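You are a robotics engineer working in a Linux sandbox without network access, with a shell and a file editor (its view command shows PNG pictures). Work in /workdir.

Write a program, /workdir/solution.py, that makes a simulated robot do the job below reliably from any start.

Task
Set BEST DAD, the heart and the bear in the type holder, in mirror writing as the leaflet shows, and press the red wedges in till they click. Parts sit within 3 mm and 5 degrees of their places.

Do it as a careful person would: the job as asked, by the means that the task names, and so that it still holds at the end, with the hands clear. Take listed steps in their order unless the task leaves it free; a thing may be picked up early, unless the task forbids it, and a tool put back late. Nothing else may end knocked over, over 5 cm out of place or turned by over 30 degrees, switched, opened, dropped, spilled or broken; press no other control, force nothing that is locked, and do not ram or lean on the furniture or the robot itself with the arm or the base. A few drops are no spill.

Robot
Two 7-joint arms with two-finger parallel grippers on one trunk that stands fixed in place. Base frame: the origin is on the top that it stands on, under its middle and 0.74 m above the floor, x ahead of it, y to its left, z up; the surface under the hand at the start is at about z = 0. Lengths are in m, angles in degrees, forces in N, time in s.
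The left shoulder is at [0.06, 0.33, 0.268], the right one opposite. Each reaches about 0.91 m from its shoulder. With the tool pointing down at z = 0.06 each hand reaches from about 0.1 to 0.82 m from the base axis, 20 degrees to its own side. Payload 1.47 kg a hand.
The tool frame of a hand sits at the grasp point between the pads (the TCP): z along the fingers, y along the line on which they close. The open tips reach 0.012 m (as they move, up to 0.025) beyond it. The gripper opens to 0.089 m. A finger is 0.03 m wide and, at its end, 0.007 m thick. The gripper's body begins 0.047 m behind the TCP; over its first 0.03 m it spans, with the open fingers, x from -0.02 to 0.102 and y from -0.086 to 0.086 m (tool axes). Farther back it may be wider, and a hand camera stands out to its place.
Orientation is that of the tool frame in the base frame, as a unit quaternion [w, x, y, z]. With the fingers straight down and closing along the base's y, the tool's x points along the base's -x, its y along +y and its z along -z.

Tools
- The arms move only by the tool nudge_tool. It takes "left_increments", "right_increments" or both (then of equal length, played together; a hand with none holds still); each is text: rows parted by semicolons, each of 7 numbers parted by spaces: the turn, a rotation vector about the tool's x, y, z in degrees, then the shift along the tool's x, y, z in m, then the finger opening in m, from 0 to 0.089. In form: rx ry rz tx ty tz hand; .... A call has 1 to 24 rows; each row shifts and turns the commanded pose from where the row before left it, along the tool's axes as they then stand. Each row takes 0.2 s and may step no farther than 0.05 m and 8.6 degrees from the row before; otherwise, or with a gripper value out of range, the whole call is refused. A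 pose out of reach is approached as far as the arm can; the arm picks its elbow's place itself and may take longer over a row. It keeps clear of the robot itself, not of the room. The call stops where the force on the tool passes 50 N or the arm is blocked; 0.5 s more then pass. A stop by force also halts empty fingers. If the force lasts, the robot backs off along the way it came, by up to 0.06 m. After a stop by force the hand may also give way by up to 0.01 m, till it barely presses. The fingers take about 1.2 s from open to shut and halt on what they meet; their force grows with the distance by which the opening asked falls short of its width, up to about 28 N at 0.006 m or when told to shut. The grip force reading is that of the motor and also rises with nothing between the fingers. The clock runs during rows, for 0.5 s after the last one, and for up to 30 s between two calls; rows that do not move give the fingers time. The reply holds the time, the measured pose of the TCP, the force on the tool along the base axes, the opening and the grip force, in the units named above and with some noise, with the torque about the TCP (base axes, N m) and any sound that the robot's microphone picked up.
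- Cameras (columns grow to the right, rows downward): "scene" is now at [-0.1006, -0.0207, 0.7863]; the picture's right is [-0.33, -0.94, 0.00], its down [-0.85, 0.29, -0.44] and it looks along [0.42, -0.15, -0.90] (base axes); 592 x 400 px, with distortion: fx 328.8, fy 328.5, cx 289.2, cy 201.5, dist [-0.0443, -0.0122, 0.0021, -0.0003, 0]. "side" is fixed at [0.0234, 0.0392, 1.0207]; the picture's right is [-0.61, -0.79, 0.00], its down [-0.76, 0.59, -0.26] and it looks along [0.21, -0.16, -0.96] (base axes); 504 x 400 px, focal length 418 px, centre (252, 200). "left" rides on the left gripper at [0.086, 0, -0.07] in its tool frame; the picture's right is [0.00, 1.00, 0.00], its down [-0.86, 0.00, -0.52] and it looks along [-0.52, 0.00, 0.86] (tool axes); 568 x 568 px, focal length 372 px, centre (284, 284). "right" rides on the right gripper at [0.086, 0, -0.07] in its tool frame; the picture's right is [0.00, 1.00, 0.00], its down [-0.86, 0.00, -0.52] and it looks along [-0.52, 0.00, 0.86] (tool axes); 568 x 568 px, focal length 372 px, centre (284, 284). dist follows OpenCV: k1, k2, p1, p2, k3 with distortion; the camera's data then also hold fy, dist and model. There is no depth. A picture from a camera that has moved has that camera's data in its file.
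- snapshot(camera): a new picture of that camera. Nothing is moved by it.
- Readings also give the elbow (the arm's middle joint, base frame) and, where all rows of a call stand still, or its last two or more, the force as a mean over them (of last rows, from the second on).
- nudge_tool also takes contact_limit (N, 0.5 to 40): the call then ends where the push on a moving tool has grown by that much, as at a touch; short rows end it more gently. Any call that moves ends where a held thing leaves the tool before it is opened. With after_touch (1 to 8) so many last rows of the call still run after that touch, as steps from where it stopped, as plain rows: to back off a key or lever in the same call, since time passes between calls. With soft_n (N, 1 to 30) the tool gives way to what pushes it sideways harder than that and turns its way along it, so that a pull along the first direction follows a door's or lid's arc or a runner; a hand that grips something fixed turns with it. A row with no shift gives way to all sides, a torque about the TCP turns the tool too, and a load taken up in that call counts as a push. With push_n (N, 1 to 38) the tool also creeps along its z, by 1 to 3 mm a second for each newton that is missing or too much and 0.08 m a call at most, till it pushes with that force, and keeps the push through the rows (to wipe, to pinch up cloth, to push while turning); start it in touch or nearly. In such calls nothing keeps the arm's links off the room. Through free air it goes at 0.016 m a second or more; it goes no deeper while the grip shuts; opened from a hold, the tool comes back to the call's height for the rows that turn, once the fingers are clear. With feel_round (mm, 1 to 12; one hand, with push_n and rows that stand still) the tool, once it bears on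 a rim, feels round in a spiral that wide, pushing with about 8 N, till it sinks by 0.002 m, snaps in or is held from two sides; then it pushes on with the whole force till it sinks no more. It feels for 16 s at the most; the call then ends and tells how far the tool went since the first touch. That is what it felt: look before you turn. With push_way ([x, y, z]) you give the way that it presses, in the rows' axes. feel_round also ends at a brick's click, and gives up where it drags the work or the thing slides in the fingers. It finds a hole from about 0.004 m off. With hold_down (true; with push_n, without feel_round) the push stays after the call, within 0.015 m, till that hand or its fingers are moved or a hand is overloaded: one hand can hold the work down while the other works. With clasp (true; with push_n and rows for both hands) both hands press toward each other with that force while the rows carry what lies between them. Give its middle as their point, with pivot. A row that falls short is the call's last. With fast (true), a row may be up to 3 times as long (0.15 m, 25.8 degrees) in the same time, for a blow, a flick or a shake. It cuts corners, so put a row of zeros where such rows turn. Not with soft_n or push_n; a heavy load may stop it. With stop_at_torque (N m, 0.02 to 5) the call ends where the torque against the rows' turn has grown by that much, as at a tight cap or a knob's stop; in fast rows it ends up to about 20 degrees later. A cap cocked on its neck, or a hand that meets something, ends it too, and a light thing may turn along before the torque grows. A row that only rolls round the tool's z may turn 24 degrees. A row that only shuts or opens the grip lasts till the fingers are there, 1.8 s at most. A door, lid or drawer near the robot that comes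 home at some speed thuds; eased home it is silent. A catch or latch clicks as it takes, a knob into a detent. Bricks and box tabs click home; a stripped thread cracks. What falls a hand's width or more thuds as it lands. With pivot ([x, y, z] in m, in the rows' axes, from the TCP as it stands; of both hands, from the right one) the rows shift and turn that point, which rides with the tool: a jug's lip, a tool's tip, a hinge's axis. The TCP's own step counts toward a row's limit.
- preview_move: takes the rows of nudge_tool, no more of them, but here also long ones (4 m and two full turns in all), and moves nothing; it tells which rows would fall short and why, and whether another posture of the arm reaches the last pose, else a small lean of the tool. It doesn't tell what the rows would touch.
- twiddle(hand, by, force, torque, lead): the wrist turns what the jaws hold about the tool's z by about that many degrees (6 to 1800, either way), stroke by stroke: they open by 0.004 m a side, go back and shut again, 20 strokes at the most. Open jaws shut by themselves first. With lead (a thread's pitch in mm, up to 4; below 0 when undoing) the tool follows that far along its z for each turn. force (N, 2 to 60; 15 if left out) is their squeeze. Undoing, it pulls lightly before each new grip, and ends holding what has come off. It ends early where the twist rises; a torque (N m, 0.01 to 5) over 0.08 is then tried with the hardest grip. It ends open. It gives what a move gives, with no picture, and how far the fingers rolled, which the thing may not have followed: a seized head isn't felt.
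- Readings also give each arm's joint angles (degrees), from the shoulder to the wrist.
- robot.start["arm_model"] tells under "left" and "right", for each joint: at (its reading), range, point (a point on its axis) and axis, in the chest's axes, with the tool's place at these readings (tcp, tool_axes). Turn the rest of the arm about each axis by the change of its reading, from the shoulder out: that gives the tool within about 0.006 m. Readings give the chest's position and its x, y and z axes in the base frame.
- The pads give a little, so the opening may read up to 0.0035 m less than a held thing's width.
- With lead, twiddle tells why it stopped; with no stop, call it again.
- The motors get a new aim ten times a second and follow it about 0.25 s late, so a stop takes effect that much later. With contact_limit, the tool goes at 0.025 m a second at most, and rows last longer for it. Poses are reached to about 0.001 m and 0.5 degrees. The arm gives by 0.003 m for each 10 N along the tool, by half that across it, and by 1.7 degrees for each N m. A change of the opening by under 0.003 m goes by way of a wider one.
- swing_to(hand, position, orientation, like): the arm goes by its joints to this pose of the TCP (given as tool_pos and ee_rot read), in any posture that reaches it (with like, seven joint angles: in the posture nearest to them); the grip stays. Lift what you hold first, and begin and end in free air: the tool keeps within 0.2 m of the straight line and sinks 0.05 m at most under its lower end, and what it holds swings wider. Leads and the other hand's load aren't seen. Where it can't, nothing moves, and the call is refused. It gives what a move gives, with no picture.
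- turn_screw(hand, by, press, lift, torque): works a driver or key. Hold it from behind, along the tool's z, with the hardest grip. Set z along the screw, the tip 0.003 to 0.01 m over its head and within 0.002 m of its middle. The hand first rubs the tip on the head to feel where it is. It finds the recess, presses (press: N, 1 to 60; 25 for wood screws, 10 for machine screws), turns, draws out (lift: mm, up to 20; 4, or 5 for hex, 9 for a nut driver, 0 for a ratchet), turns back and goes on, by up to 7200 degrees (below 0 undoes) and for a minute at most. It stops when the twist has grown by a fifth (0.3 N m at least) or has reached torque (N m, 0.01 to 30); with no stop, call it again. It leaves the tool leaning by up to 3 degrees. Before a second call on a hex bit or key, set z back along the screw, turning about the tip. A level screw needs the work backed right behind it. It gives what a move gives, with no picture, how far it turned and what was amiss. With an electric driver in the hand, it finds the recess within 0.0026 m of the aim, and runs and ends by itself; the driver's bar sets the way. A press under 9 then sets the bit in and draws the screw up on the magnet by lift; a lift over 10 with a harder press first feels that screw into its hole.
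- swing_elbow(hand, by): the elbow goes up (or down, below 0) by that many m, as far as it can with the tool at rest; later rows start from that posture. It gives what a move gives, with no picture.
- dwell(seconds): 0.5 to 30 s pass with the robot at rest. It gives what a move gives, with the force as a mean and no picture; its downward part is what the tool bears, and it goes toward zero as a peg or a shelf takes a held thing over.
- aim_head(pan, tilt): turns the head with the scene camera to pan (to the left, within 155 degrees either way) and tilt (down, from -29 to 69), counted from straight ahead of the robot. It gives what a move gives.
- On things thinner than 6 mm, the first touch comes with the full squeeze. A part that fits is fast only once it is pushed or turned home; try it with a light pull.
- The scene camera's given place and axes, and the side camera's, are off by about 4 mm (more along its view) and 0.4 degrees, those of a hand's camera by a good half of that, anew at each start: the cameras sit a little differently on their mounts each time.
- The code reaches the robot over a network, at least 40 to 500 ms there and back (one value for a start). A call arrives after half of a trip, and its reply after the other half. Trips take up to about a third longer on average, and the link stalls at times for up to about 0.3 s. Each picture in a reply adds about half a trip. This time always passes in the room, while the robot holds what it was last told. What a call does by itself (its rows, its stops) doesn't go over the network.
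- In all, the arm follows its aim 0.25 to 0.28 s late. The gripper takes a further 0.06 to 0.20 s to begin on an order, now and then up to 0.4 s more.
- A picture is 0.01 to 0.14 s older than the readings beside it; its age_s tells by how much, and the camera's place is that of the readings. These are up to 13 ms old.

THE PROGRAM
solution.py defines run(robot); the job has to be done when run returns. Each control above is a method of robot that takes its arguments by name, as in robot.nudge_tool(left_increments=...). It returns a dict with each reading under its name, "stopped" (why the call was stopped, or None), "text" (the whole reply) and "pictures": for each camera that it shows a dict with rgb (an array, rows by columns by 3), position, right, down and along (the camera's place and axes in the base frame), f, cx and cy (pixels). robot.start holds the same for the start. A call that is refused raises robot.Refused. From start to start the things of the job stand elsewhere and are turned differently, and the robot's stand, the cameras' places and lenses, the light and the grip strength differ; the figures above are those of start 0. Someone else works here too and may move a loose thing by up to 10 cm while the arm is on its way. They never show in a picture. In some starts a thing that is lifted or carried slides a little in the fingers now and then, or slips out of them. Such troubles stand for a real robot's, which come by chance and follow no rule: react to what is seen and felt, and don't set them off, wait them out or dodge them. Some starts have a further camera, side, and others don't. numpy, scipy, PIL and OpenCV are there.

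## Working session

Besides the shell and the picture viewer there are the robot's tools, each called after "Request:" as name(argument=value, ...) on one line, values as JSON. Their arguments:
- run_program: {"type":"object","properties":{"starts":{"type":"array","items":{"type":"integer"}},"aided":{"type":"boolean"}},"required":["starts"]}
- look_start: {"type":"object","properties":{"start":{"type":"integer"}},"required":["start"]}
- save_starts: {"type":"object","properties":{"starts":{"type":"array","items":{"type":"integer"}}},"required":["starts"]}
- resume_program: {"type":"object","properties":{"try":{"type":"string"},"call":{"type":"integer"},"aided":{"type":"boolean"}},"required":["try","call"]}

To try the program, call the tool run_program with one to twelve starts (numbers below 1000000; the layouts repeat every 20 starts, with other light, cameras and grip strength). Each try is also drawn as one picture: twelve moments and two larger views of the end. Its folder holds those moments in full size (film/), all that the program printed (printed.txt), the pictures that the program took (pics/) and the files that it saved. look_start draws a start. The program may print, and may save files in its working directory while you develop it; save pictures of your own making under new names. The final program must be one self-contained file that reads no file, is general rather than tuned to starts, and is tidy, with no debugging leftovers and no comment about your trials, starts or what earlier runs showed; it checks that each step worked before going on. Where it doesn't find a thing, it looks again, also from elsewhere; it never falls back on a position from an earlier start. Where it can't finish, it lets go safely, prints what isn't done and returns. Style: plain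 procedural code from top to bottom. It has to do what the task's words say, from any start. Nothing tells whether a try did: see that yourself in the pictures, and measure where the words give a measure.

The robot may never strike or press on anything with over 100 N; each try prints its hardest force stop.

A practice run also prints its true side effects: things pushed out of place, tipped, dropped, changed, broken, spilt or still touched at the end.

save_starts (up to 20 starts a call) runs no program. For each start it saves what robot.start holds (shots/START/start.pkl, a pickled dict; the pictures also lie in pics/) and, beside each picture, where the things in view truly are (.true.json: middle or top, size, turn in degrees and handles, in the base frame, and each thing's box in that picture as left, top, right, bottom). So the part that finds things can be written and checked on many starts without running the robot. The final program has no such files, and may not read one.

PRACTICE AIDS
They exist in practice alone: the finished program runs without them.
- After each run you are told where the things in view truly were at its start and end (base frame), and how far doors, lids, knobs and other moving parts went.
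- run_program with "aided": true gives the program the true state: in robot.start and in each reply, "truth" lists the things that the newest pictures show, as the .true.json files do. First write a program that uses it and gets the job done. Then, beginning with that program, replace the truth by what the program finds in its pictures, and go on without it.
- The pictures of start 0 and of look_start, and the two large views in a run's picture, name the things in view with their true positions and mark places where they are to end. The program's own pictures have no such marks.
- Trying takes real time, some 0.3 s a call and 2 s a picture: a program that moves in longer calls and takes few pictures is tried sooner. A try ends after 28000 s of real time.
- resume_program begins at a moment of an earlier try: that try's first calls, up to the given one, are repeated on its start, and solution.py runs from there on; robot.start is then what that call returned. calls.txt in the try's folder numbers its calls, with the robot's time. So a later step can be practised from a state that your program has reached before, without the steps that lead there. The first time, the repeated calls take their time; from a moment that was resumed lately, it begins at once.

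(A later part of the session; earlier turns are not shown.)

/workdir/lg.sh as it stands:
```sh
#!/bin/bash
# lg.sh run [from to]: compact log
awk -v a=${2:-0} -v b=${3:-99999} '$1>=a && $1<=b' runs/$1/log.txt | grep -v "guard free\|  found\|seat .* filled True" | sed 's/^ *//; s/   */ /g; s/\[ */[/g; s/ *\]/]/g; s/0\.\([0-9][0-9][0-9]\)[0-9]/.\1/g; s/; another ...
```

```bash
cd /workdir && cat > an.sh <<'E'
#!/bin/bash
# an.sh run: only the unusual lines
./lg.sh $1 | grep -v "unreachable\|no travel\|read pic\|hold True\|lowered True\|pick True\|heard snap\|^[0-9.]* advance [A-Za-z]* \(left\|right\)\|settle True\|guard STOP\|sits .* True\|calibrated\|furnishings\|put_down .* sc\|swing\| 0.0 # unwind" | cut -c1-150
E
chmod +x an.sh; for s in 66 67 68; do echo "== $s"; ./an.sh 021_start$s; done; echo; ./lg.sh 021_start61 120 260; echo;  ./lg.sh 021_start63 325 385
```

```text
== 66
419.0 askew pic 28 2 [0.164 -0.044 0.014] bear -z25 (.183 -.026 .023) yaw -89.9 sc -10 sh 0.21 lead -10
433.3 askew pic 29 3 [0.164 -0.044 0.014] bear +x32 (.169 -.032 .024) yaw 0.8 sc -19 sh 0.19 lead -19
433.3 advance -> False
433.3 # look_again
458.7 review 4 BES......... [3.2e-01 2.0e-04]
892.0 review 4 BESTDADhb... [3.199e-01 -2.000e-04]
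1133.9 end calls 442 previews 153 pics 71 cpu 101 {'fit_pose': 12, 'read_part': 73, 'find_parts': 61, 'grips': 5, 'lower_into_seat': 3, 'set_in': 4, '
== 67
257.1 askew pic 20 2 [0.186 0.383 0.011] T +x37 (.167 .365 .017) yaw -140.9 sc -18 sh 0.10 lead -18
264.4 askew pic 21 3 [0.186 0.383 0.011] S -z49 (.167 .365 .032) yaw 18.9 sc -38 sh 0.08 lead -38
264.4 advance -> False
264.4 # look_again
298.1 review 4 B........... [0.27 .050]
539.2 hold False pic 39 [-1.2 0.1 -1.9][-0.1 0.7 -0.] free [-1.2 0.1 -1.9][-0.1 0.7 -0.] holder [0. 0.] -90.20 sh [0.72 0.3 0.71]
539.2 lowered False height 30.7
539.2 # empty_hand
554.9 seat T filled False clicked False
736.0 !! stopped in row 15 (left hand): the held thing left the tool; the commanded pose is now the measured one
736.0 ! nudge_tool left heard None | stopped stopped in row 15 (left hand): the held thing left the tool; the commanded pose is now the measured one |
736.0 lowered False height 31.9
736.0 # empty_hand
739.6 seat A filled False clicked False
739.6 advance -> False
739.6 # look_again
768.9 review 4 BESTD....... [.269 .050]
1117.2 review 4 BESTDADhb... [0.27 0.05]
1261.2 # empty_hand
1264.8 pick False (.173 .112 .047 | -44 -0 0) open 0.034 w .031 in hand [8.5 0. 28.3]
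1264.8 advance -> False
1264.8 # look_again
1282.3 review 4 BESTDADhbww. [0.27 .049]
1488.9 end calls 525 previews 194 pics 91 cpu 155 {'fit_pose': 16, 'read_part': 120, 'find_parts': 114, 'grips': 6, 'lower_into_seat': 3, 'set_in': 4,
== 68
187.4 put_down (.377 .385 .038 | -24 0 -0) None
187.4 # empty_hand
188.7 put_down (.377 .385 .038 | -24 -0 -0) None
899.8 review 4 BESTDADhb... [.269 .099]
1042.3 end calls 448 previews 150 pics 63 cpu 61 {'fit_pose': 7, 'read_part': 37, 'find_parts': 25, 'grips': 5, 'advance': 27, 'set_in': 4}

139.3 read pic 15 1 B +z0 (.102 -.163 .010) yaw 108.2 sc 76 sh 0.63 lead 14
152.2 pick False (.121 -.157 .032 | -162 -40 -0) open 0.030 w .030 in hand [-1.4 -0. 29.]
152.2 advance -> False
152.2 # look_again
174.2 review 4 ............ [3.2e-01 -2.0e-04]
212.0 advance B left B +z0 (.088 -.083 .011) yaw 107.9 sc 144 sh 0.64 lead 20
252.6 read pic 26 1 B +z0 (.089 -.084 .010) yaw 108.1 sc 75 sh 0.63 lead 9

329.3 read pic 24 1 T -y0 (.271 -.077 .020) yaw 89.0 sc 94 sh 0.76 lead 32
335.9 swing left (.250 -.079 .159 | 36 0 -0) [-18 40 93 124 -45 66 -97] [60 1 5 127 0 51 -79] off plain 5
337.9 read pic 25 2 T -y0 (.272 -.077 .019) yaw 88.8 sc 179 sh 0.74 lead 61
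349.2 pick True (.254 -.076 .041 | -1 -30 0) open 0.029 w .017 in hand [-4.8 0. 27.5]
358.7 guard STOP off [-0.3 -0.5 7.1] F [-0.8, 0.8, 1.6] w .016 
361.4 put_down (.290 -.086 .037 | -31 60 -0) T +z0 (.272 -.076 .020) yaw 58.8 sc 0 sh 0.00 lead 0
361.4 advance E left S -x0 (.359 -.075 .016) yaw 54.2 sc 0 sh 0.00 lead 0
2x 372.9 read pic 26 1 None
2x 376.9 read pic 27 2 None
376.9 askew pic 27 2 [0.36 -0.076 0.017] None
2x 381.6 read pic 28 3 None
381.6 askew pic 28 3 [0.36 -0.076 0.017] None
381.6 advance -> False
381.6 # look_again
```

```bash
cd /workdir && ./lg.sh 021_start63 240 325 | cut -c1-150; grep found runs/021_start63/log.txt | sed -n 13,24p | cut -c1-90| grep " S \| E "; echo; ./lg.sh 021_start68 150 260| cut -c1-150; echo; ./lg.sh 021_start67 1235 1340| cut -c1-150; grep found runs/021_start67/log.txt | tail -2
```

```text
242.7 pick True (.185 .136 .037 | -91 -0 0) open 0.033 w .022 in hand [0. 0. 27.3]
250.4 guard STOP off [-0.6 -1. 5.6] F [0.3, -0.4, 0.2] w .022 
253.1 put_down (.272 -.075 .047 | -91 0 -0) T -y0 (.272 -.076 .019) yaw 88.6 sc 0 sh 0.00 lead 0
253.1 advance E left B -x0 (.445 .167 .007) yaw -143.4 sc 79 sh 0.51 lead 8
270.6 read pic 21 1 S -x0 (.445 .168 .007) yaw -56.2 sc 55 sh 0.73 lead 6
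279.9 read pic 22 2 S -x0 (.446 .168 .007) yaw 17.2 sc 99 sh 0.70 lead 12
302.5 pick True (.446 .169 .035 | -114 28 -0) open 0.028 w .022 in hand [-14.3 0. 24.]
313.3 guard STOP off [-0.7 0.3 6.6] F [-1.6, -0.5, 1.2] w .022 
315.8 put_down (.361 -.074 .044 | -114 28 -0) S -x0 (.359 -.075 .016) yaw 54.2 sc 0 sh 0.00 lead 0
315.8 advance E left S +z0 (.317 -.201 .010) yaw 17.6 sc 145 sh 0.65 lead 20
318.5 read pic 23 1 S +z0 (.319 -.201 .010) yaw 17.5 sc 86 sh 0.69 lead 19
318.5 advance E left T -y0 (.272 -.076 .019) yaw 88.6 sc 0 sh 0.00 lead 0
 439.4   found S +z0 (0.3179 -0.2016 0.0107) yaw 17.9 sc 145 sh 0.63 lead 19
 439.4   found E +x0 (0.3962 0.0074 0.0174) yaw 31.5 sc 107 sh 0.74 lead 15

155.8 read pic 15 1 B +y0 (.399 .244 .011) yaw 95.8 sc 70 sh 0.61 lead 16
162.9 read pic 16 2 B +y0 (.399 .243 .011) yaw 95.8 sc 112 sh 0.63 lead 15
187.4 pick True (.399 .243 .038 | 6 -0 0) open 0.030 w .017 in hand [-0. -0. 27.3]
187.4 no travel left (.399 .243 .085 | 6 -0 0) (.377 .385 .038 | -24 0 -0)
187.4 put_down (.377 .385 .038 | -24 0 -0) None
187.4 # empty_hand
188.7 no travel left (.399 .243 .085 | 6 -0 0) (.377 .385 .038 | -24 -0 -0)
188.7 put_down (.377 .385 .038 | -24 -0 -0) None
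198.2 guard STOP off [0.5 -1.2 6.5] F [0.0, 0.1, 1.3] w .017 
201.0 put_down (.377 .385 .038 | 36 -0 -0) B +y0 (.378 .384 .011) yaw 125.8 sc 0 sh 0.00 lead 0
201.0 advance B left B +y0 (.378 .384 .011) yaw 125.8 sc 0 sh 0.00 lead 0
210.3 read pic 17 1 B +y0 (.378 .383 .011) yaw 125.5 sc 58 sh 0.57 lead 12
214.3 read pic 18 2 B +y0 (.378 .384 .011) yaw 125.0 sc 106 sh 0.56 lead 21
229.6 pick True (.393 .394 .033 | -145 -30 0) open 0.030 w .017 in hand [-4.8 0. 27.5]
240.5 guard STOP off [0.7 -0.5 6.1] F [0.9, -0.5, 0.5] w .017 
243.4 put_down (.379 .363 .028 | -85 60 -0) B +z0 (.378 .385 .010) yaw -175.0 sc 0 sh 0.00 lead 0
243.4 advance B left B +z0 (.378 .385 .010) yaw -175.0 sc 0 sh 0.00 lead 0
253.5 read pic 19 1 B +z0 (.378 .385 .010) yaw -175.6 sc 67 sh 0.59 lead 18

1245.8 read pic 77 1 wedge +z0 (.167 .118 .018) yaw 136.1 sc 72 sh 0.64 lead 23
1261.2 # empty_hand
1264.8 pick False (.173 .112 .047 | -44 -0 0) open 0.034 w .031 in hand [8.5 0. 28.3]
1264.8 advance -> False
1264.8 # look_again
1282.3 review 4 BESTDADhbww. [0.27 .049]
1329.3 advance wedge right wedge +x0 (.135 .128 .008) yaw -50.7 sc 120 sh 0.77 lead 20
 815.2   found wedge +z0 (0.1670 0.1190 0.0190) yaw 137.0 sc 130 sh 0.55 lead 82
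1329.3   found wedge +x0 (0.1352 0.1281 0.0087) yaw -50.7 sc 120 sh 0.77 lead 20
```

```bash
cd /workdir && awk '$1>=1245 && $1<=1266' runs/021_start67/log.txt | cut -c1-200; grep -n "" runs/021_start67/calls.txt | awk -F'[ :]+' '{print}' | grep -E " 12(5[0-9]|6[0-5])\.[0-9]" | cut -c1-220 | head -20; ls runs/021_start67 | head -20; cat runs/021_start67/printed.txt | head
```

```text
1245.8    read pic 77 1 wedge +z0 (0.1675 0.1180 0.0187) yaw 136.1 sc 72 sh 0.64 lead 23
1261.2 # empty_hand
1264.8   pick False (0.1736 0.1121 0.0470 | -44 -0 0) open 0.034  w 0.0319 in hand [ 8.5  0.  28.3]
1264.8  advance -> False
1264.8 # look_again
688:688 1250.2 s preview_move
689:689 1252.1 s nudge_tool
690:690 1254.0 s nudge_tool
691:691 1255.2 s nudge_tool
692:692 1257.8 s nudge_tool
693:693 1259.6 s nudge_tool
694:694 1261.2 s nudge_tool
695:695 1263.0 s nudge_tool
696:696 1264.8 s nudge_tool
697:697 1265.2 s preview_move
calls.txt
film
film.png
log.txt
pics
printed.txt
s001.pkl
s002.pkl
s003.pkl
s004.pkl
s005.pkl
s006.pkl
s007.pkl
s008.pkl
s009.pkl
s010.pkl
s011.pkl
s012.pkl
s013.pkl
s014.pkl
All parts are set and the three wedges have clicked.
```

Request:
run_program(starts=[69,70,71,72,73,75,76,77,78,79])

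```text
start 69: the program ran to its end; ended at 1154 s after 610 calls; force stops 0; side effects: none; picture: runs/022_start69/film.png
truly, at the start (base frame, m): wood type letter middle [0.367, 0.083, 0.02], turned 124.0 degrees; wood type letter middle [0.089, 0.026, 0.011], turned -2.0 degrees; wood type letter middle [0.399, 0.231, 0.011], turned -2.0 degrees; wood type letter middle [0.302, 0.265, 0.02], turned 99.0 degrees; wood type letter middle [0.33, 0.399, 0.011], turned -97.0 degrees; wood type letter middle [0.252, 0.386, 0.011], turned 66.0 degrees; wood type letter middle [0.294, -0.064, 0.02], turned 122.0 degrees; heart block middle [0.172, 0.127, 0.02], turned -176.0 degrees; bear block middle [0.118, -0.026, 0.011], turned 100.0 degrees; locking wedge middle [0.188, 0.177, 0.019], turned -140.0 degrees; locking wedge middle [0.261, -0.215, 0.01], turned -48.0 degrees; locking wedge middle [0.186, 0.019, 0.019], turned 156.0 degrees; type leaflet middle [0.548, 0.145, 0.133], turned -87.0 degrees; guest towel middle [0.397, 0.649, 0.023], its own corners [[0.522, 0.678, 0.001], [0.409, 0.691, 0.004], [0.251, 0.706, 0.003], [0.384, 0.607, 0.017]], 18% lying open; type holder middle [0.27, 0.1, 0.017], turned -90.0 degrees; setting board middle [0.27, 0.1, 0.008], turned -90.0 degrees
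truly, at the end (base frame, m): wood type letter middle [0.291, 0.024, 0.025], turned -90.0 degrees; wood type letter middle [0.291, 0.041, 0.025], turned -90.0 degrees; wood type letter middle [0.291, 0.056, 0.025], turned -90.0 degrees; wood type letter middle [0.291, 0.072, 0.025], turned -90.0 degrees; wood type letter middle [0.249, 0.024, 0.025], turned -90.0 degrees; wood type letter middle [0.249, 0.044, 0.025], turned -90.0 degrees; wood type letter middle [0.249, 0.064, 0.025], turned -90.0 degrees; heart block middle [0.249, 0.084, 0.025], turned -90.0 degrees; bear block middle [0.27, 0.145, 0.025], turned -90.0 degrees; locking wedge middle [0.291, 0.091, 0.024], turned -90.0 degrees; locking wedge middle [0.27, 0.175, 0.024], turned 90.0 degrees; locking wedge middle [0.249, 0.104, 0.024], turned -90.0 degrees; blue t-shirt middle [0.367, -0.429, 0.032], its own corners (two of the hem, then the upper outer ends) [[0.446, -0.424, 0.001], [0.374, -0.433, 0.001], [0.318, -0.331, 0.001], [0.422, -0.506, 0.001]], the middle of its top edge [0.283, -0.407, 0.005], 21% lying open; guest towel middle [0.397, 0.649, 0.023], its own corners [[0.522, 0.678, 0.001], [0.409, 0.691, 0.004], [0.251, 0.706, 0.003], [0.384, 0.607, 0.017]], 18% lying open
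All parts are set and the three wedges have clicked.

start 70: the program ran to its end; ended at 1122 s after 643 calls; force stops 0; side effects: none; picture: runs/022_start70/film.png
truly, at the start (base frame, m): wood type letter middle [0.374, 0.16, 0.02], turned 43.0 degrees; wood type letter middle [0.12, 0.173, 0.011], turned 58.0 degrees; wood type letter middle [0.116, -0.066, 0.011], turned -100.0 degrees; wood type letter middle [0.172, 0.201, 0.02], turned 21.0 degrees; wood type letter middle [0.242, 0.395, 0.011], turned 65.0 degrees; wood type letter middle [0.198, 0.422, 0.011], turned 34.0 degrees; wood type letter middle [0.205, -0.217, 0.011], turned 161.0 degrees; heart block middle [0.175, 0.156, 0.02], turned -164.0 degrees; bear block middle [0.29, -0.093, 0.02], turned -116.0 degrees; locking wedge middle [0.363, 0.063, 0.019], turned 62.0 degrees; locking wedge middle [0.258, -0.196, 0.01], turned 65.0 degrees; locking wedge middle [0.218, 0.363, 0.009], turned 103.0 degrees; type leaflet middle [0.536, 0.04, 0.133], turned -88.0 degrees; type holder middle [0.27, 0.1, 0.017], turned -90.0 degrees; setting board middle [0.27, 0.1, 0.008], turned -90.0 degrees; blue t-shirt middle [0.367, -0.429, 0.032], its own corners (two of the hem, then the upper outer ends) [[0.446, -0.425, 0.001], [0.374, -0.433, 0.001], [0.318, -0.331, 0.001], [0.422, -0.506, 0.001]], the middle of its top edge [0.283, -0.407, 0.005], 21% lying open
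truly, at the end (base frame, m): wood type letter middle [0.291, 0.024, 0.025], turned -90.0 degrees; wood type letter middle [0.291, 0.041, 0.025], turned -90.0 degrees; wood type letter middle [0.29, 0.056, 0.025], turned -90.0 degrees; wood type letter middle [0.291, 0.072, 0.025], turned -90.0 degrees; wood type letter middle [0.249, 0.024, 0.025], turned -90.0 degrees; wood type letter middle [0.249, 0.044, 0.025], turned -90.0 degrees; wood type letter middle [0.249, 0.064, 0.025], turned -90.0 degrees; heart block middle [0.248, 0.084, 0.025], turned -90.0 degrees; bear block middle [0.27, 0.145, 0.025], turned -90.0 degrees; locking wedge middle [0.291, 0.091, 0.024], turned -90.0 degrees; locking wedge middle [0.249, 0.104, 0.024], turned -90.0 degrees; locking wedge middle [0.27, 0.175, 0.024], turned -90.0 degrees; blue t-shirt middle [0.367, -0.429, 0.032], its own corners (two of the hem, then the upper outer ends) [[0.446, -0.425, 0.001], [0.374, -0.433, 0.001], [0.318, -0.331, 0.001], [0.422, -0.506, 0.001]], the middle of its top edge [0.283, -0.407, 0.005], 21% lying open; guest towel middle [0.397, 0.649, 0.023], its own corners [[0.522, 0.678, 0.001], [0.409, 0.69, 0.004], [0.251, 0.706, 0.003], [0.384, 0.606, 0.017]], 18% lying open
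All parts are set and the three wedges have clicked.

start 71: the program ran to its end; ended at 1336 s after 702 calls; force stops 0; side effects: none; picture: runs/022_start71/film.png
truly, at the start (base frame, m): wood type letter middle [0.23, -0.004, 0.02], turned 140.0 degrees; wood type letter middle [0.165, 0.113, 0.011], turned -28.0 degrees; wood type letter middle [0.232, 0.051, 0.02], turned -18.0 degrees; wood type letter middle [0.45, 0.026, 0.009], turned -167.0 degrees; wood type letter middle [0.135, 0.197, 0.011], turned 107.0 degrees; wood type letter middle [0.16, 0.013, 0.011], turned 70.0 degrees; wood type letter middle [0.17, 0.058, 0.011], turned -169.0 degrees; heart block middle [0.407, -0.046, 0.02], turned 27.0 degrees; bear block middle [0.397, -0.337, 0.011], turned -136.0 degrees; locking wedge middle [0.414, 0.292, 0.01], turned 159.0 degrees; locking wedge middle [0.33, -0.258, 0.01], turned 178.0 degrees; locking wedge middle [0.423, 0.165, 0.019], turned 26.0 degrees; type leaflet middle [0.586, 0.01, 0.133], turned -91.0 degrees; type holder middle [0.32, 0.0, 0.017], turned -90.0 degrees; setting board middle [0.32, 0.0, 0.008], turned -90.0 degrees; guest towel middle [0.447, 0.549, 0.023], its own corners [[0.572, 0.578, 0.001], [0.459, 0.591, 0.004], [0.301, 0.606, 0.003], [0.434, 0.507, 0.017]], 18% lying open
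truly, at the end (base frame, m): wood type letter middle [0.341, -0.076, 0.025], turned -90.0 degrees; wood type letter middle [0.341, -0.059, 0.025], turned -90.0 degrees; wood type letter middle [0.341, -0.044, 0.025], turned -90.0 degrees; wood type letter middle [0.341, -0.028, 0.025], turned -90.0 degrees; wood type letter middle [0.299, -0.036, 0.025], turned -90.0 degrees; wood type letter middle [0.299, -0.056, 0.025], turned -90.0 degrees; wood type letter middle [0.299, -0.076, 0.025], turned -90.0 degrees; heart block middle [0.299, -0.016, 0.025], turned -90.0 degrees; bear block middle [0.32, 0.045, 0.025], turned -90.0 degrees; locking wedge middle [0.32, 0.075, 0.024], turned 90.0 degrees; locking wedge middle [0.341, -0.009, 0.024], turned 91.0 degrees; locking wedge middle [0.299, 0.004, 0.024], turned 90.0 degrees; blue t-shirt middle [0.417, -0.529, 0.032], its own corners (two of the hem, then the upper outer ends) [[0.496, -0.524, 0.001], [0.424, -0.533, 0.001], [0.368, -0.431, 0.001], [0.472, -0.606, 0.001]], the middle of its top edge [0.333, -0.507, 0.005], 21% lying open; guest towel middle [0.447, 0.549, 0.023], its own corners [[0.572, 0.578, 0.001], [0.459, 0.591, 0.004], [0.301, 0.606, 0.003], [0.434, 0.507, 0.017]], 18% lying open
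All parts are set and the three wedges have clicked.

start 72: the program ran to its end; ended at 904 s after 563 calls; force stops 0; side effects: none; picture: runs/022_start72/film.png
truly, at the start (base frame, m): wood type letter middle [0.058, -0.057, 0.011], turned -47.0 degrees; wood type letter middle [0.14, 0.11, 0.02], turned -148.0 degrees; wood type letter middle [0.289, -0.269, 0.02], turned 31.0 degrees; wood type letter middle [0.294, -0.139, 0.02], turned 174.0 degrees; wood type letter middle [0.081, -0.156, 0.011], turned -108.0 degrees; wood type letter middle [0.128, -0.076, 0.02], turned 78.0 degrees; wood type letter middle [0.419, -0.328, 0.011], turned 123.0 degrees; heart block middle [0.317, -0.211, 0.02], turned -119.0 degrees; bear block middle [0.308, -0.028, 0.02], turned -112.0 degrees; locking wedge middle [0.06, 0.099, 0.01], turned 23.0 degrees; locking wedge middle [0.19, -0.284, 0.019], turned 9.0 degrees; locking wedge middle [0.195, 0.174, 0.019], turned -25.0 degrees; type leaflet middle [0.472, -0.049, 0.133], turned -91.0 degrees; type holder middle [0.22, -0.05, 0.017], turned -90.0 degrees; setting board middle [0.22, -0.05, 0.008], turned -90.0 degrees; blue t-shirt middle [0.317, -0.579, 0.032], its own corners (two of the hem, then the upper outer ends) [[0.396, -0.574, 0.001], [0.324, -0.583, 0.001], [0.268, -0.481, 0.001], [0.372, -0.656, 0.001]], the middle of its top edge [0.233, -0.557, 0.005], 21% lying open
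truly, at the end (base frame, m): wood type letter middle [0.241, -0.126, 0.025], turned -90.0 degrees; wood type letter middle [0.241, -0.109, 0.025], turned -90.0 degrees; wood type letter middle [0.241, -0.093, 0.025], turned -90.0 degrees; wood type letter middle [0.24, -0.077, 0.025], turned -90.0 degrees; wood type letter middle [0.199, -0.085, 0.025], turned -90.0 degrees; wood type letter middle [0.199, -0.105, 0.025], turned -90.0 degrees; wood type letter middle [0.198, -0.125, 0.025], turned -90.0 degrees; heart block middle [0.198, -0.066, 0.025], turned -90.0 degrees; bear block middle [0.22, -0.005, 0.025], turned -90.0 degrees; locking wedge middle [0.22, 0.025, 0.024], turned 90.0 degrees; locking wedge middle [0.241, -0.058, 0.024], turned 90.0 degrees; locking wedge middle [0.199, -0.045, 0.024], turned 90.0 degrees; blue t-shirt middle [0.317, -0.579, 0.032], its own corners (two of the hem, then the upper outer ends) [[0.396, -0.574, 0.001], [0.324, -0.583, 0.001], [0.268, -0.481, 0.001], [0.372, -0.656, 0.001]], the middle of its top edge [0.233, -0.557, 0.005], 21% lying open; guest towel middle [0.347, 0.499, 0.023], its own corners [[0.472, 0.528, 0.001], [0.359, 0.541, 0.004], [0.201, 0.556, 0.003], [0.334, 0.457, 0.017]], 18% lying open
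All parts are set and the three wedges have clicked.

start 73: the program ran to its end; ended at 1162 s after 653 calls; force stops 0; side effects: none; picture: runs/022_start73/film.png
truly, at the start (base frame, m): wood type letter middle [0.128, -0.11, 0.011], turned -37.0 degrees; wood type letter middle [0.317, 0.184, 0.02], turned 22.0 degrees; wood type letter middle [0.159, -0.022, 0.011], turned -78.0 degrees; wood type letter middle [0.193, 0.008, 0.009], turned 45.0 degrees; wood type letter middle [0.391, -0.024, 0.02], turned -4.0 degrees; wood type letter middle [0.161, 0.112, 0.011], turned -72.0 degrees; wood type letter middle [0.418, -0.289, 0.011], turned -39.0 degrees; heart block middle [0.394, -0.158, 0.02], turned 129.0 degrees; bear block middle [0.137, -0.188, 0.011], turned -110.0 degrees; locking wedge middle [0.454, 0.072, 0.01], turned -162.0 degrees; locking wedge middle [0.402, 0.063, 0.019], turned 107.0 degrees; locking wedge middle [0.334, 0.261, 0.01], turned 98.0 degrees; type leaflet middle [0.601, 0.008, 0.133], turned -88.0 degrees; type holder middle [0.32, 0.0, 0.017], turned -90.0 degrees; setting board middle [0.32, 0.0, 0.008], turned -90.0 degrees; blue t-shirt middle [0.417, -0.529, 0.032], its own corners (two of the hem, then the upper outer ends) [[0.496, -0.524, 0.001], [0.424, -0.533, 0.001], [0.368, -0.431, 0.001], [0.472, -0.606, 0.001]], the middle of its top edge [0.333, -0.507, 0.005], 21% lying open
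truly, at the end (base frame, m): wood type letter middle [0.341, -0.076, 0.025], turned -90.0 degrees; wood type letter middle [0.341, -0.059, 0.025], turned -90.0 degrees; wood type letter middle [0.341, -0.044, 0.025], turned -90.0 degrees; wood type letter middle [0.341, -0.027, 0.025], turned -90.0 degrees; wood type letter middle [0.299, -0.076, 0.025], turned -90.0 degrees; wood type letter middle [0.299, -0.056, 0.025], turned -90.0 degrees; wood type letter middle [0.299, -0.036, 0.025], turned -90.0 degrees; heart block middle [0.299, -0.016, 0.025], turned -90.0 degrees; bear block middle [0.32, 0.045, 0.025], turned -90.0 degrees; locking wedge middle [0.299, 0.004, 0.024], turned -90.0 degrees; locking wedge middle [0.341, -0.009, 0.024], turned 91.0 degrees; locking wedge middle [0.32, 0.075, 0.024], turned 90.0 degrees; blue t-shirt middle [0.417, -0.529, 0.032], its own corners (two of the hem, then the upper outer ends) [[0.496, -0.524, 0.001], [0.424, -0.533, 0.001], [0.368, -0.431, 0.001], [0.472, -0.606, 0.001]], the middle of its top edge [0.333, -0.507, 0.005], 21% lying open; guest towel middle [0.447, 0.549, 0.023], its own corners [[0.572, 0.578, 0.001], [0.459, 0.591, 0.004], [0.301, 0.606, 0.003], [0.434, 0.507, 0.017]], 18% lying open
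truly, parts that move: light switch rocker turns from -7 (shut) to 7 (open) degrees: 7 at the start, 7 to 7 on the way, 7 at the end
All parts are set and the three wedges have clicked.

start 75: the program ran to its end; ended at 1437 s after 787 calls; force stops 0; side effects: none; picture: runs/022_start75/film.png
truly, at the start (base frame, m): wood type letter middle [0.181, -0.134, 0.011], turned 139.0 degrees; wood type letter middle [0.239, -0.002, 0.02], turned 55.0 degrees; wood type letter middle [0.217, 0.22, 0.02], turned 61.0 degrees; wood type letter middle [0.184, 0.177, 0.009], turned -101.0 degrees; wood type letter middle [0.285, 0.279, 0.02], turned 14.0 degrees; wood type letter middle [0.143, -0.023, 0.011], turned -171.0 degrees; wood type letter middle [0.217, -0.216, 0.011], turned 25.0 degrees; heart block middle [0.417, 0.093, 0.02], turned 148.0 degrees; bear block middle [0.357, -0.084, 0.02], turned 173.0 degrees; locking wedge middle [0.155, 0.206, 0.01], turned -172.0 degrees; locking wedge middle [0.266, -0.121, 0.019], turned -127.0 degrees; locking wedge middle [0.197, 0.318, 0.009], turned -41.0 degrees; type holder middle [0.32, 0.1, 0.017], turned -90.0 degrees; type leaflet middle [0.573, 0.019, 0.133], turned -93.0 degrees; setting board middle [0.32, 0.1, 0.008], turned -90.0 degrees; blue t-shirt middle [0.417, -0.429, 0.032], its own corners (two of the hem, then the upper outer ends) [[0.496, -0.424, 0.001], [0.424, -0.433, 0.001], [0.368, -0.331, 0.001], [0.472, -0.506, 0.001]], the middle of its top edge [0.333, -0.407, 0.005], 21% lying open
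truly, at the end (base frame, m): wood type letter middle [0.34, 0.024, 0.025], turned -90.0 degrees; wood type letter middle [0.34, 0.041, 0.025], turned -90.0 degrees; wood type letter middle [0.34, 0.057, 0.025], turned -90.0 degrees; wood type letter middle [0.34, 0.073, 0.025], turned -90.0 degrees; wood type letter middle [0.298, 0.065, 0.025], turned -90.0 degrees; wood type letter middle [0.298, 0.044, 0.025], turned -90.0 degrees; wood type letter middle [0.298, 0.024, 0.025], turned -90.0 degrees; heart block middle [0.299, 0.084, 0.025], turned -90.0 degrees; bear block middle [0.319, 0.145, 0.025], turned -90.0 degrees; locking wedge middle [0.341, 0.091, 0.024], turned 90.0 degrees; locking wedge middle [0.299, 0.104, 0.024], turned 90.0 degrees; locking wedge middle [0.32, 0.175, 0.024], turned 90.0 degrees; blue t-shirt middle [0.417, -0.429, 0.032], its own corners (two of the hem, then the upper outer ends) [[0.496, -0.424, 0.001], [0.424, -0.433, 0.001], [0.368, -0.331, 0.001], [0.472, -0.506, 0.001]], the middle of its top edge [0.333, -0.407, 0.005], 21% lying open; guest towel middle [0.447, 0.649, 0.023], its own corners [[0.572, 0.678, 0.001], [0.459, 0.691, 0.004], [0.301, 0.706, 0.003], [0.434, 0.607, 0.017]], 18% lying open
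All parts are set and the three wedges have clicked.

start 76: the program ran to its end; ended at 3112 s after 1808 calls; force stops 0; side effects: none; picture: runs/022_start76/film.png
truly, at the start (base frame, m): wood type letter middle [0.109, -0.057, 0.011], turned -130.0 degrees; wood type letter middle [0.11, 0.064, 0.011], turned -95.0 degrees; wood type letter middle [0.398, 0.138, 0.008], turned -101.0 degrees; wood type letter middle [0.135, 0.162, 0.011], turned 79.0 degrees; wood type letter middle [0.166, -0.085, 0.02], turned -93.0 degrees; wood type letter middle [0.192, 0.273, 0.011], turned -99.0 degrees; wood type letter middle [0.294, -0.316, 0.011], turned 102.0 degrees; heart block middle [0.12, -0.15, 0.011], turned 171.0 degrees; bear block middle [0.237, -0.259, 0.017], turned -93.0 degrees; locking wedge middle [0.335, 0.094, 0.019], turned 180.0 degrees; locking wedge middle [0.398, -0.13, 0.01], turned -96.0 degrees; locking wedge middle [0.125, 0.219, 0.01], turned -36.0 degrees; type leaflet middle [0.521, -0.033, 0.133], turned -93.0 degrees; type holder middle [0.27, 0.0, 0.017], turned -90.0 degrees; setting board middle [0.27, 0.0, 0.008], turned -90.0 degrees
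truly, at the end (base frame, m): wood type letter middle [0.291, -0.075, 0.025], turned -90.0 degrees; wood type letter middle [0.334, -0.154, 0.02], turned -90.0 degrees; wood type letter middle [0.098, -0.001, 0.011], turned 90.0 degrees; wood type letter middle [0.332, 0.177, 0.02], turned -90.0 degrees; wood type letter middle [0.249, -0.076, 0.025], turned -90.0 degrees; wood type letter middle [0.249, -0.056, 0.025], turned -90.0 degrees; wood type letter middle [0.249, -0.035, 0.025], turned -90.0 degrees; heart block middle [0.249, -0.015, 0.025], turned -91.0 degrees; bear block middle [0.27, 0.045, 0.025], turned -90.0 degrees; locking wedge middle [0.335, 0.094, 0.019], turned 180.0 degrees; locking wedge middle [0.398, -0.13, 0.01], turned -96.0 degrees; locking wedge middle [0.125, 0.219, 0.01], turned -36.0 degrees; blue t-shirt middle [0.367, -0.529, 0.032], its own corners (two of the hem, then the upper outer ends) [[0.446, -0.524, 0.001], [0.374, -0.533, 0.001], [0.318, -0.431, 0.001], [0.422, -0.606, 0.001]], the middle of its top edge [0.283, -0.507, 0.005], 21% lying open; guest towel middle [0.397, 0.549, 0.023], its own corners [[0.522, 0.578, 0.001], [0.409, 0.591, 0.004], [0.251, 0.606, 0.003], [0.384, 0.507, 0.017]], 18% lying open
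Stopped: the E couldn't be set
Not done: E not set, S not set, T not set, wedge not set, wedge not set, wedge not set

start 77: the program ran to its end; ended at 1320 s after 766 calls; force stops 0; side effects: none; picture: runs/022_start77/film.png
truly, at the start (base frame, m): wood type letter middle [0.189, -0.092, 0.02], turned 26.0 degrees; wood type letter middle [0.166, 0.14, 0.02], turned 134.0 degrees; wood type letter middle [0.346, 0.102, 0.02], turned 64.0 degrees; wood type letter middle [0.411, 0.323, 0.011], turned 166.0 degrees; wood type letter middle [0.36, -0.001, 0.02], turned 66.0 degrees; wood type letter middle [0.166, 0.33, 0.011], turned -17.0 degrees; wood type letter middle [0.093, -0.084, 0.011], turned -128.0 degrees; heart block middle [0.281, 0.204, 0.02], turned -89.0 degrees; bear block middle [0.158, 0.044, 0.019], turned 99.0 degrees; locking wedge middle [0.12, 0.104, 0.01], turned 169.0 degrees; locking wedge middle [0.366, 0.04, 0.019], turned 30.0 degrees; locking wedge middle [0.406, 0.079, 0.011], turned 79.0 degrees; type leaflet middle [0.538, 0.106, 0.133], turned -91.0 degrees; type holder middle [0.27, 0.05, 0.017], turned -90.0 degrees; setting board middle [0.27, 0.05, 0.008], turned -90.0 degrees; guest towel middle [0.397, 0.599, 0.023], its own corners [[0.522, 0.628, 0.001], [0.409, 0.64, 0.004], [0.251, 0.656, 0.003], [0.384, 0.556, 0.017]], 18% lying open
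truly, at the end (base frame, m): wood type letter middle [0.291, -0.026, 0.025], turned -90.0 degrees; wood type letter middle [0.291, -0.009, 0.025], turned -90.0 degrees; wood type letter middle [0.291, 0.006, 0.025], turned -90.0 degrees; wood type letter middle [0.291, 0.022, 0.025], turned -90.0 degrees; wood type letter middle [0.249, -0.026, 0.025], turned -90.0 degrees; wood type letter middle [0.249, -0.006, 0.025], turned -90.0 degrees; wood type letter middle [0.249, 0.014, 0.025], turned -90.0 degrees; heart block middle [0.249, 0.034, 0.025], turned -90.0 degrees; bear block middle [0.27, 0.095, 0.025], turned -90.0 degrees; locking wedge middle [0.291, 0.041, 0.024], turned 90.0 degrees; locking wedge middle [0.249, 0.054, 0.024], turned -90.0 degrees; locking wedge middle [0.27, 0.124, 0.024], turned 90.0 degrees; blue t-shirt middle [0.367, -0.479, 0.032], its own corners (two of the hem, then the upper outer ends) [[0.446, -0.475, 0.001], [0.374, -0.483, 0.001], [0.318, -0.381, 0.001], [0.422, -0.556, 0.001]], the middle of its top edge [0.283, -0.457, 0.005], 21% lying open; guest towel middle [0.397, 0.599, 0.023], its own corners [[0.522, 0.628, 0.001], [0.409, 0.64, 0.004], [0.251, 0.656, 0.003], [0.384, 0.556, 0.017]], 18% lying open
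All parts are set and the three wedges have clicked.

start 78: the program ran to its end; ended at 1196 s after 702 calls; force stops 0; side effects: none; picture: runs/022_start78/film.png
truly, at the start (base frame, m): wood type letter middle [0.199, -0.032, 0.009], turned -81.0 degrees; wood type letter middle [0.25, 0.034, 0.02], turned 103.0 degrees; wood type letter middle [0.33, 0.02, 0.02], turned -112.0 degrees; wood type letter middle [0.142, 0.124, 0.011], turned -94.0 degrees; wood type letter middle [0.351, 0.221, 0.011], turned 145.0 degrees; wood type letter middle [0.445, 0.234, 0.011], turned -141.0 degrees; wood type letter middle [0.155, -0.039, 0.011], turned 74.0 degrees; heart block middle [0.321, -0.322, 0.02], turned -163.0 degrees; bear block middle [0.4, -0.344, 0.02], turned 158.0 degrees; locking wedge middle [0.193, -0.14, 0.01], turned 46.0 degrees; locking wedge middle [0.15, -0.24, 0.01], turned 69.0 degrees; locking wedge middle [0.404, -0.128, 0.019], turned 175.0 degrees; type leaflet middle [0.577, -0.036, 0.133], turned -92.0 degrees; type holder middle [0.32, -0.1, 0.017], turned -90.0 degrees; setting board middle [0.32, -0.1, 0.008], turned -90.0 degrees; guest towel middle [0.447, 0.449, 0.023], its own corners [[0.572, 0.478, 0.001], [0.459, 0.49, 0.004], [0.301, 0.506, 0.003], [0.434, 0.406, 0.017]], 18% lying open
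truly, at the end (base frame, m): wood type letter middle [0.341, -0.176, 0.025], turned -90.0 degrees; wood type letter middle [0.341, -0.159, 0.025], turned -90.0 degrees; wood type letter middle [0.341, -0.144, 0.025], turned -90.0 degrees; wood type letter middle [0.341, -0.128, 0.025], turned -90.0 degrees; wood type letter middle [0.299, -0.136, 0.025], turned -90.0 degrees; wood type letter middle [0.299, -0.156, 0.025], turned -90.0 degrees; wood type letter middle [0.299, -0.176, 0.025], turned -90.0 degrees; heart block middle [0.299, -0.116, 0.025], turned -90.0 degrees; bear block middle [0.32, -0.055, 0.025], turned -90.0 degrees; locking wedge middle [0.299, -0.096, 0.024], turned -90.0 degrees; locking wedge middle [0.32, -0.025, 0.024], turned -90.0 degrees; locking wedge middle [0.341, -0.109, 0.024], turned 91.0 degrees; blue t-shirt middle [0.417, -0.629, 0.032], its own corners (two of the hem, then the upper outer ends) [[0.496, -0.625, 0.001], [0.424, -0.633, 0.001], [0.368, -0.531, 0.001], [0.472, -0.706, 0.001]], the middle of its top edge [0.333, -0.607, 0.005], 21% lying open; guest towel middle [0.447, 0.449, 0.023], its own corners [[0.572, 0.478, 0.001], [0.459, 0.49, 0.004], [0.301, 0.506, 0.003], [0.434, 0.406, 0.017]], 18% lying open
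All parts are set and the three wedges have clicked.

start 79: the program ran to its end; ended at 901 s after 562 calls; force stops 0; side effects: none; picture: runs/022_start79/film.png
truly, at the start (base frame, m): wood type letter middle [0.156, 0.086, 0.011], turned -108.0 degrees; wood type letter middle [0.424, 0.249, 0.02], turned 86.0 degrees; wood type letter middle [0.301, -0.094, 0.02], turned 144.0 degrees; wood type letter middle [0.335, 0.288, 0.02], turned 144.0 degrees; wood type letter middle [0.39, 0.139, 0.02], turned -161.0 degrees; wood type letter middle [0.177, 0.216, 0.011], turned -51.0 degrees; wood type letter middle [0.456, 0.058, 0.011], turned -61.0 degrees; heart block middle [0.232, 0.089, 0.02], turned 118.0 degrees; bear block middle [0.41, -0.209, 0.011], turned -5.0 degrees; locking wedge middle [0.277, 0.394, 0.01], turned -61.0 degrees; locking wedge middle [0.219, -0.005, 0.019], turned 118.0 degrees; locking wedge middle [0.39, 0.064, 0.019], turned 120.0 degrees; type leaflet middle [0.577, 0.021, 0.133], turned -85.0 degrees; type holder middle [0.32, 0.1, 0.017], turned -90.0 degrees; setting board middle [0.32, 0.1, 0.008], turned -90.0 degrees; guest towel middle [0.447, 0.649, 0.023], its own corners [[0.572, 0.678, 0.001], [0.459, 0.691, 0.004], [0.301, 0.706, 0.003], [0.434, 0.607, 0.017]], 18% lying open
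truly, at the end (base frame, m): wood type letter middle [0.341, 0.024, 0.025], turned -90.0 degrees; wood type letter middle [0.341, 0.041, 0.025], turned -90.0 degrees; wood type letter middle [0.34, 0.056, 0.025], turned -90.0 degrees; wood type letter middle [0.341, 0.072, 0.025], turned -90.0 degrees; wood type letter middle [0.298, 0.024, 0.025], turned -90.0 degrees; wood type letter middle [0.299, 0.044, 0.025], turned -90.0 degrees; wood type letter middle [0.299, 0.064, 0.025], turned -90.0 degrees; heart block middle [0.298, 0.084, 0.025], turned -90.0 degrees; bear block middle [0.319, 0.145, 0.025], turned -90.0 degrees; locking wedge middle [0.319, 0.174, 0.024], turned -90.0 degrees; locking wedge middle [0.34, 0.091, 0.024], turned 90.0 degrees; locking wedge middle [0.298, 0.104, 0.024], turned 90.0 degrees; blue t-shirt middle [0.417, -0.429, 0.032], its own corners (two of the hem, then the upper outer ends) [[0.496, -0.424, 0.001], [0.424, -0.433, 0.001], [0.368, -0.331, 0.001], [0.472, -0.506, 0.001]], the middle of its top edge [0.333, -0.407, 0.005], 21% lying open; guest towel middle [0.447, 0.649, 0.023], its own corners [[0.572, 0.678, 0.001], [0.459, 0.691, 0.004], [0.301, 0.706, 0.003], [0.434, 0.607, 0.017]], 18% lying open
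All parts are set and the three wedges have clicked.
```

```bash
cd /workdir; ./lg.sh 022_start76 | grep -v "unreachable\|no travel\|settle True\|swing\|guard STOP" | awk '$1>1150 || $2>1150' | cut -c1-150 | head -70
```

```text
2x 0.0 # unwind
53.0 furnishings True 6 share 0.79 board [.268 -.000] -90.0 holder [0.269 0.] -90.1 leaflet [.424 -.030] -93.0
72.9 calibrated right 4 [1.7 1.3 0.1 3.7 -3.9 0.8] share 0.80 [.269 0.]
113.0 calibrated left 4 [-1.3 -1.8 0. -4.4 3. -4.1] share 0.82 [2.697e-01 1.000e-04]
113.0 furnishings True 6 share 0.82 board [.269 -.000] -90.0 holder [.269 0.] -90.0 leaflet [.424 -.030] -93.0
113.0 advance B left B +z0 (.108 -.057 .011) yaw -130.0 sc 142 sh 0.55 lead 18
147.4 read pic 15 1 B +z0 (.108 -.057 .010) yaw -130.2 sc 96 sh 0.70 lead 30
162.0 pick True (.108 -.057 .038 | 140 -0 0) open 0.030 w .018 in hand [0. -0. 27.6]
173.3 put_down (.333 .175 .047 | 140 0 -0) B +z0 (.333 .174 .019) yaw -130.2 sc 0 sh 0.00 lead 0
173.3 advance B left B +z0 (.333 .174 .019) yaw -130.2 sc 0 sh 0.00 lead 0
177.8 read pic 16 1 B +z0 (.333 .174 .019) yaw -130.3 sc 87 sh 0.69 lead 20
200.8 pick True (.333 .174 .047 | 50 -0 0) open 0.034 w .021 in hand [0. 0. 27.6]
203.8 hold True pic 17 [-0.2 0.2 0.][0. 0. 0.] free [1. 0.2 1.5][0.3 1.2 0.1] holder [0.5 0.2] -89.92 sh [0.48 0.51 0.79]
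219.6 lowered True height 0.3
227.6 advance E right E +z0 (.109 .064 .011) yaw -95.1 sc 153 sh 0.60 lead 54
250.0 read pic 19 1 E +z0 (.110 .063 .010) yaw -94.9 sc 80 sh 0.66 lead 33
264.9 pick True (.111 .073 .038 | -95 0 0) open 0.034 w .022 in hand [-9.5 -0. 27.6]
267.7 hold True pic 20 [0.4 0.1 0.][0. 0. -0.] free [-2.3 0.3 2.8][0.2 -0.8 -0.1] holder [0.4 0.1] -90.12 sh [0.57 0.64 0.84]
285.3 lowered True height 0.4
293.5 advance S right A +x0 (.191 .272 .010) yaw -0.3 sc 108 sh 0.68 lead 2
301.9 read pic 22 1 A -x0 (.191 .272 .010) yaw 115.8 sc 42 sh 0.85 lead 0
305.9 read pic 23 2 A +x0 (.191 .272 .010) yaw -5.3 sc 79 sh 0.81 lead 0
309.3 read pic 24 3 A -x0 (.191 .272 .010) yaw 179.1 sc 118 sh 0.81 lead 0
313.1 read pic 25 4 A +x0 (.191 .272 .011) yaw -1.9 sc 159 sh 0.81 lead 0
327.4 pick True (.213 .269 .029 | -9 58 0) open 0.033 w .022 in hand [-4.5 0. 28.]
338.5 put_down (.129 -.013 .029 | -39 58 -0) A +x0 (.113 .000 .011) yaw 84.8 sc 0 sh 0.00 lead 0
338.5 advance S left E +x0 (.396 .137 .007) yaw -169.8 sc 110 sh 0.66 lead 27
363.6 read pic 26 1 S +x0 (.397 .138 .007) yaw -116.3 sc 49 sh 0.67 lead 7
373.6 read pic 27 2 S +x0 (.397 .138 .007) yaw -66.6 sc 102 sh 0.72 lead 10
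384.1 read pic 28 3 S +x0 (.397 .138 .007) yaw -124.3 sc 148 sh 0.69 lead 11
392.8 read pic 29 4 S +x0 (.397 .138 .007) yaw -28.5 sc 201 sh 0.71 lead 11
417.6 pick True (.397 .138 .031 | 10 0 -0) open 0.034 w .022 in hand [0. -0. 23.8]
431.2 put_down (.333 .175 .040 | 40 0 -0) S +x0 (.332 .176 .016) yaw 167.1 sc 0 sh 0.00 lead 0
431.2 advance S left S +x0 (.332 .176 .016) yaw 167.1 sc 0 sh 0.00 lead 0
441.2 read pic 30 1 S +x0 (.332 .176 .016) yaw 45.1 sc 65 sh 0.62 lead 12
445.4 read pic 31 2 S +x0 (.333 .176 .016) yaw -123.3 sc 112 sh 0.59 lead 24
459.4 pick True (.346 .188 .041 | -140 -30 0) open 0.034 w .022 in hand [-3.1 0. 30.5]
471.2 put_down (.314 .159 .037 | -140 60 -0) S +z0 (.333 .175 .020) yaw -139.7 sc 0 sh 0.00 lead 0
471.2 advance S left S +z0 (.333 .175 .020) yaw -139.7 sc 0 sh 0.00 lead 0
479.1 read pic 32 1 S +z0 (.333 .175 .019) yaw -139.7 sc 78 sh 0.69 lead 22
493.8 pick True (.341 .182 .047 | -140 -0 -0) open 0.034 w 0.022 in hand [-10. -0. 27.6]
497.0 hold True pic 33 [-0.4 -0.1 0.][-0. 0. 0.] free [-2.3 -0.1 1.8][-0.3 -0.5 0.3] holder [-0.3 0.4] -90.01 sh [0.64 0.67 0.85]
512.8 lowered True height 0.4
520.8 advance T right B +y0 (.135 .162 .011) yaw -100.1 sc 87 sh 0.62 lead 3
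546.1 read pic 35 1 T +y0 (.134 .162 .011) yaw -100.9 sc 35 sh 0.67 lead 0
555.8 read pic 36 2 T -z0 (.134 .162 .011) yaw -101.6 sc 74 sh 0.61 lead 3
570.5 read pic 37 3 T -z0 (.134 .162 .011) yaw -101.5 sc 118 sh 0.62 lead 1
575.0 read pic 38 4 T -z0 (.134 .162 .010) yaw 78.6 sc 157 sh 0.61 lead 0
593.5 pick True (.152 .158 .032 | 169 -30 0) open 0.029 w .016 in hand [-4.4 0. 27.6]
604.3 put_down (.326 -.133 .037 | 109 60 -0) T +y0 (.333 -.154 .032) yaw 18.6 sc 0 sh 0.00 lead 0
604.3 advance T right T +y0 (.333 -.154 .032) yaw 18.6 sc 0 sh 0.00 lead 0
609.5 read pic 39 1 T -z0 (.331 -.150 .021) yaw 24.6 sc 45 sh 0.75 lead 4
622.3 read pic 40 2 T -z0 (.331 -.150 .021) yaw 24.5 sc 87 sh 0.72 lead 14
638.6 pick True (.323 -.134 .042 | -65 -30 -0) open 0.029 w 0.017 in hand [-4.4 0. 27.6]
652.3 put_down (.298 -.196 .037 | -65 60 0) T -y0 (.289 -.177 .020) yaw 24.5 sc 0 sh 0.00 lead 0
652.3 advance T right T -y0 (.289 -.177 .020) yaw 24.5 sc 0 sh 0.00 lead 0
656.1 read pic 41 1 T -y0 (.288 -.176 .020) yaw 24.5 sc 69 sh 0.69 lead 24
664.1 read pic 42 2 T -y0 (.288 -.176 .020) yaw 24.7 sc 122 sh 0.65 lead 28
684.7 pick True (.281 -.160 .041 | -65 -30 -0) open 0.029 w .017 in hand [-4.8 0. 27.5]
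696.7 put_down (.320 -.173 .037 | -65 60 -0) T +z0 (.311 -.154 .020) yaw 24.6 sc 0 sh 0.00 lead 0
696.7 advance T right T +z0 (.311 -.154 .020) yaw 24.6 sc 0 sh 0.00 lead 0
706.5 read pic 43 1 T +z0 (.311 -.154 .019) yaw 24.8 sc 76 sh 0.69 lead 20
716.1 pick True (.302 -.157 .047 | -155 -0 -0) open 0.034 w .021 in hand [9. 0. 27.6]
720.9 hold True pic 44 [0.1 -0.1 -0.][-0. -0. 0.] free [-0. -0.1 -0.5][0.1 -1.7 0.4] holder [0.6 0.1] -89.97 sh [0.57 0.58 0.78]
730.9 hold True pic 45 [0. -0. 0.][-0. -0. 0.1] free [0.1 -0. -0.1][-0. -1. 0.2] holder [-0.5 -0.] -89.97 sh [0.61 0.61 0.77]
739.1 hold True pic 46 [-0. -0. -0.][-0. -0. -0.] free [-0.2 -0. -0.5][0.1 -1.3 0.3] holder [0.3 -0.1] -89.98 sh [0.58 0.57 0.77]
747.5 hold True pic 47 [0. -0. 0.][-0. -0. 0.] free [0.3 -0. 0.2][-0.1 -0.9 0.1] holder [-0.2 0.] -89.97 sh [0.6 0.62 0.78]
755.4 lowered False height 33.0
766.8 put_down (.333 -.145 .047 | 90 -0 -0) T +z0 (.332 -.154 .019) yaw -90.0 sc 0 sh 0.00 lead 0
766.8 seat T filled False clicked False
```

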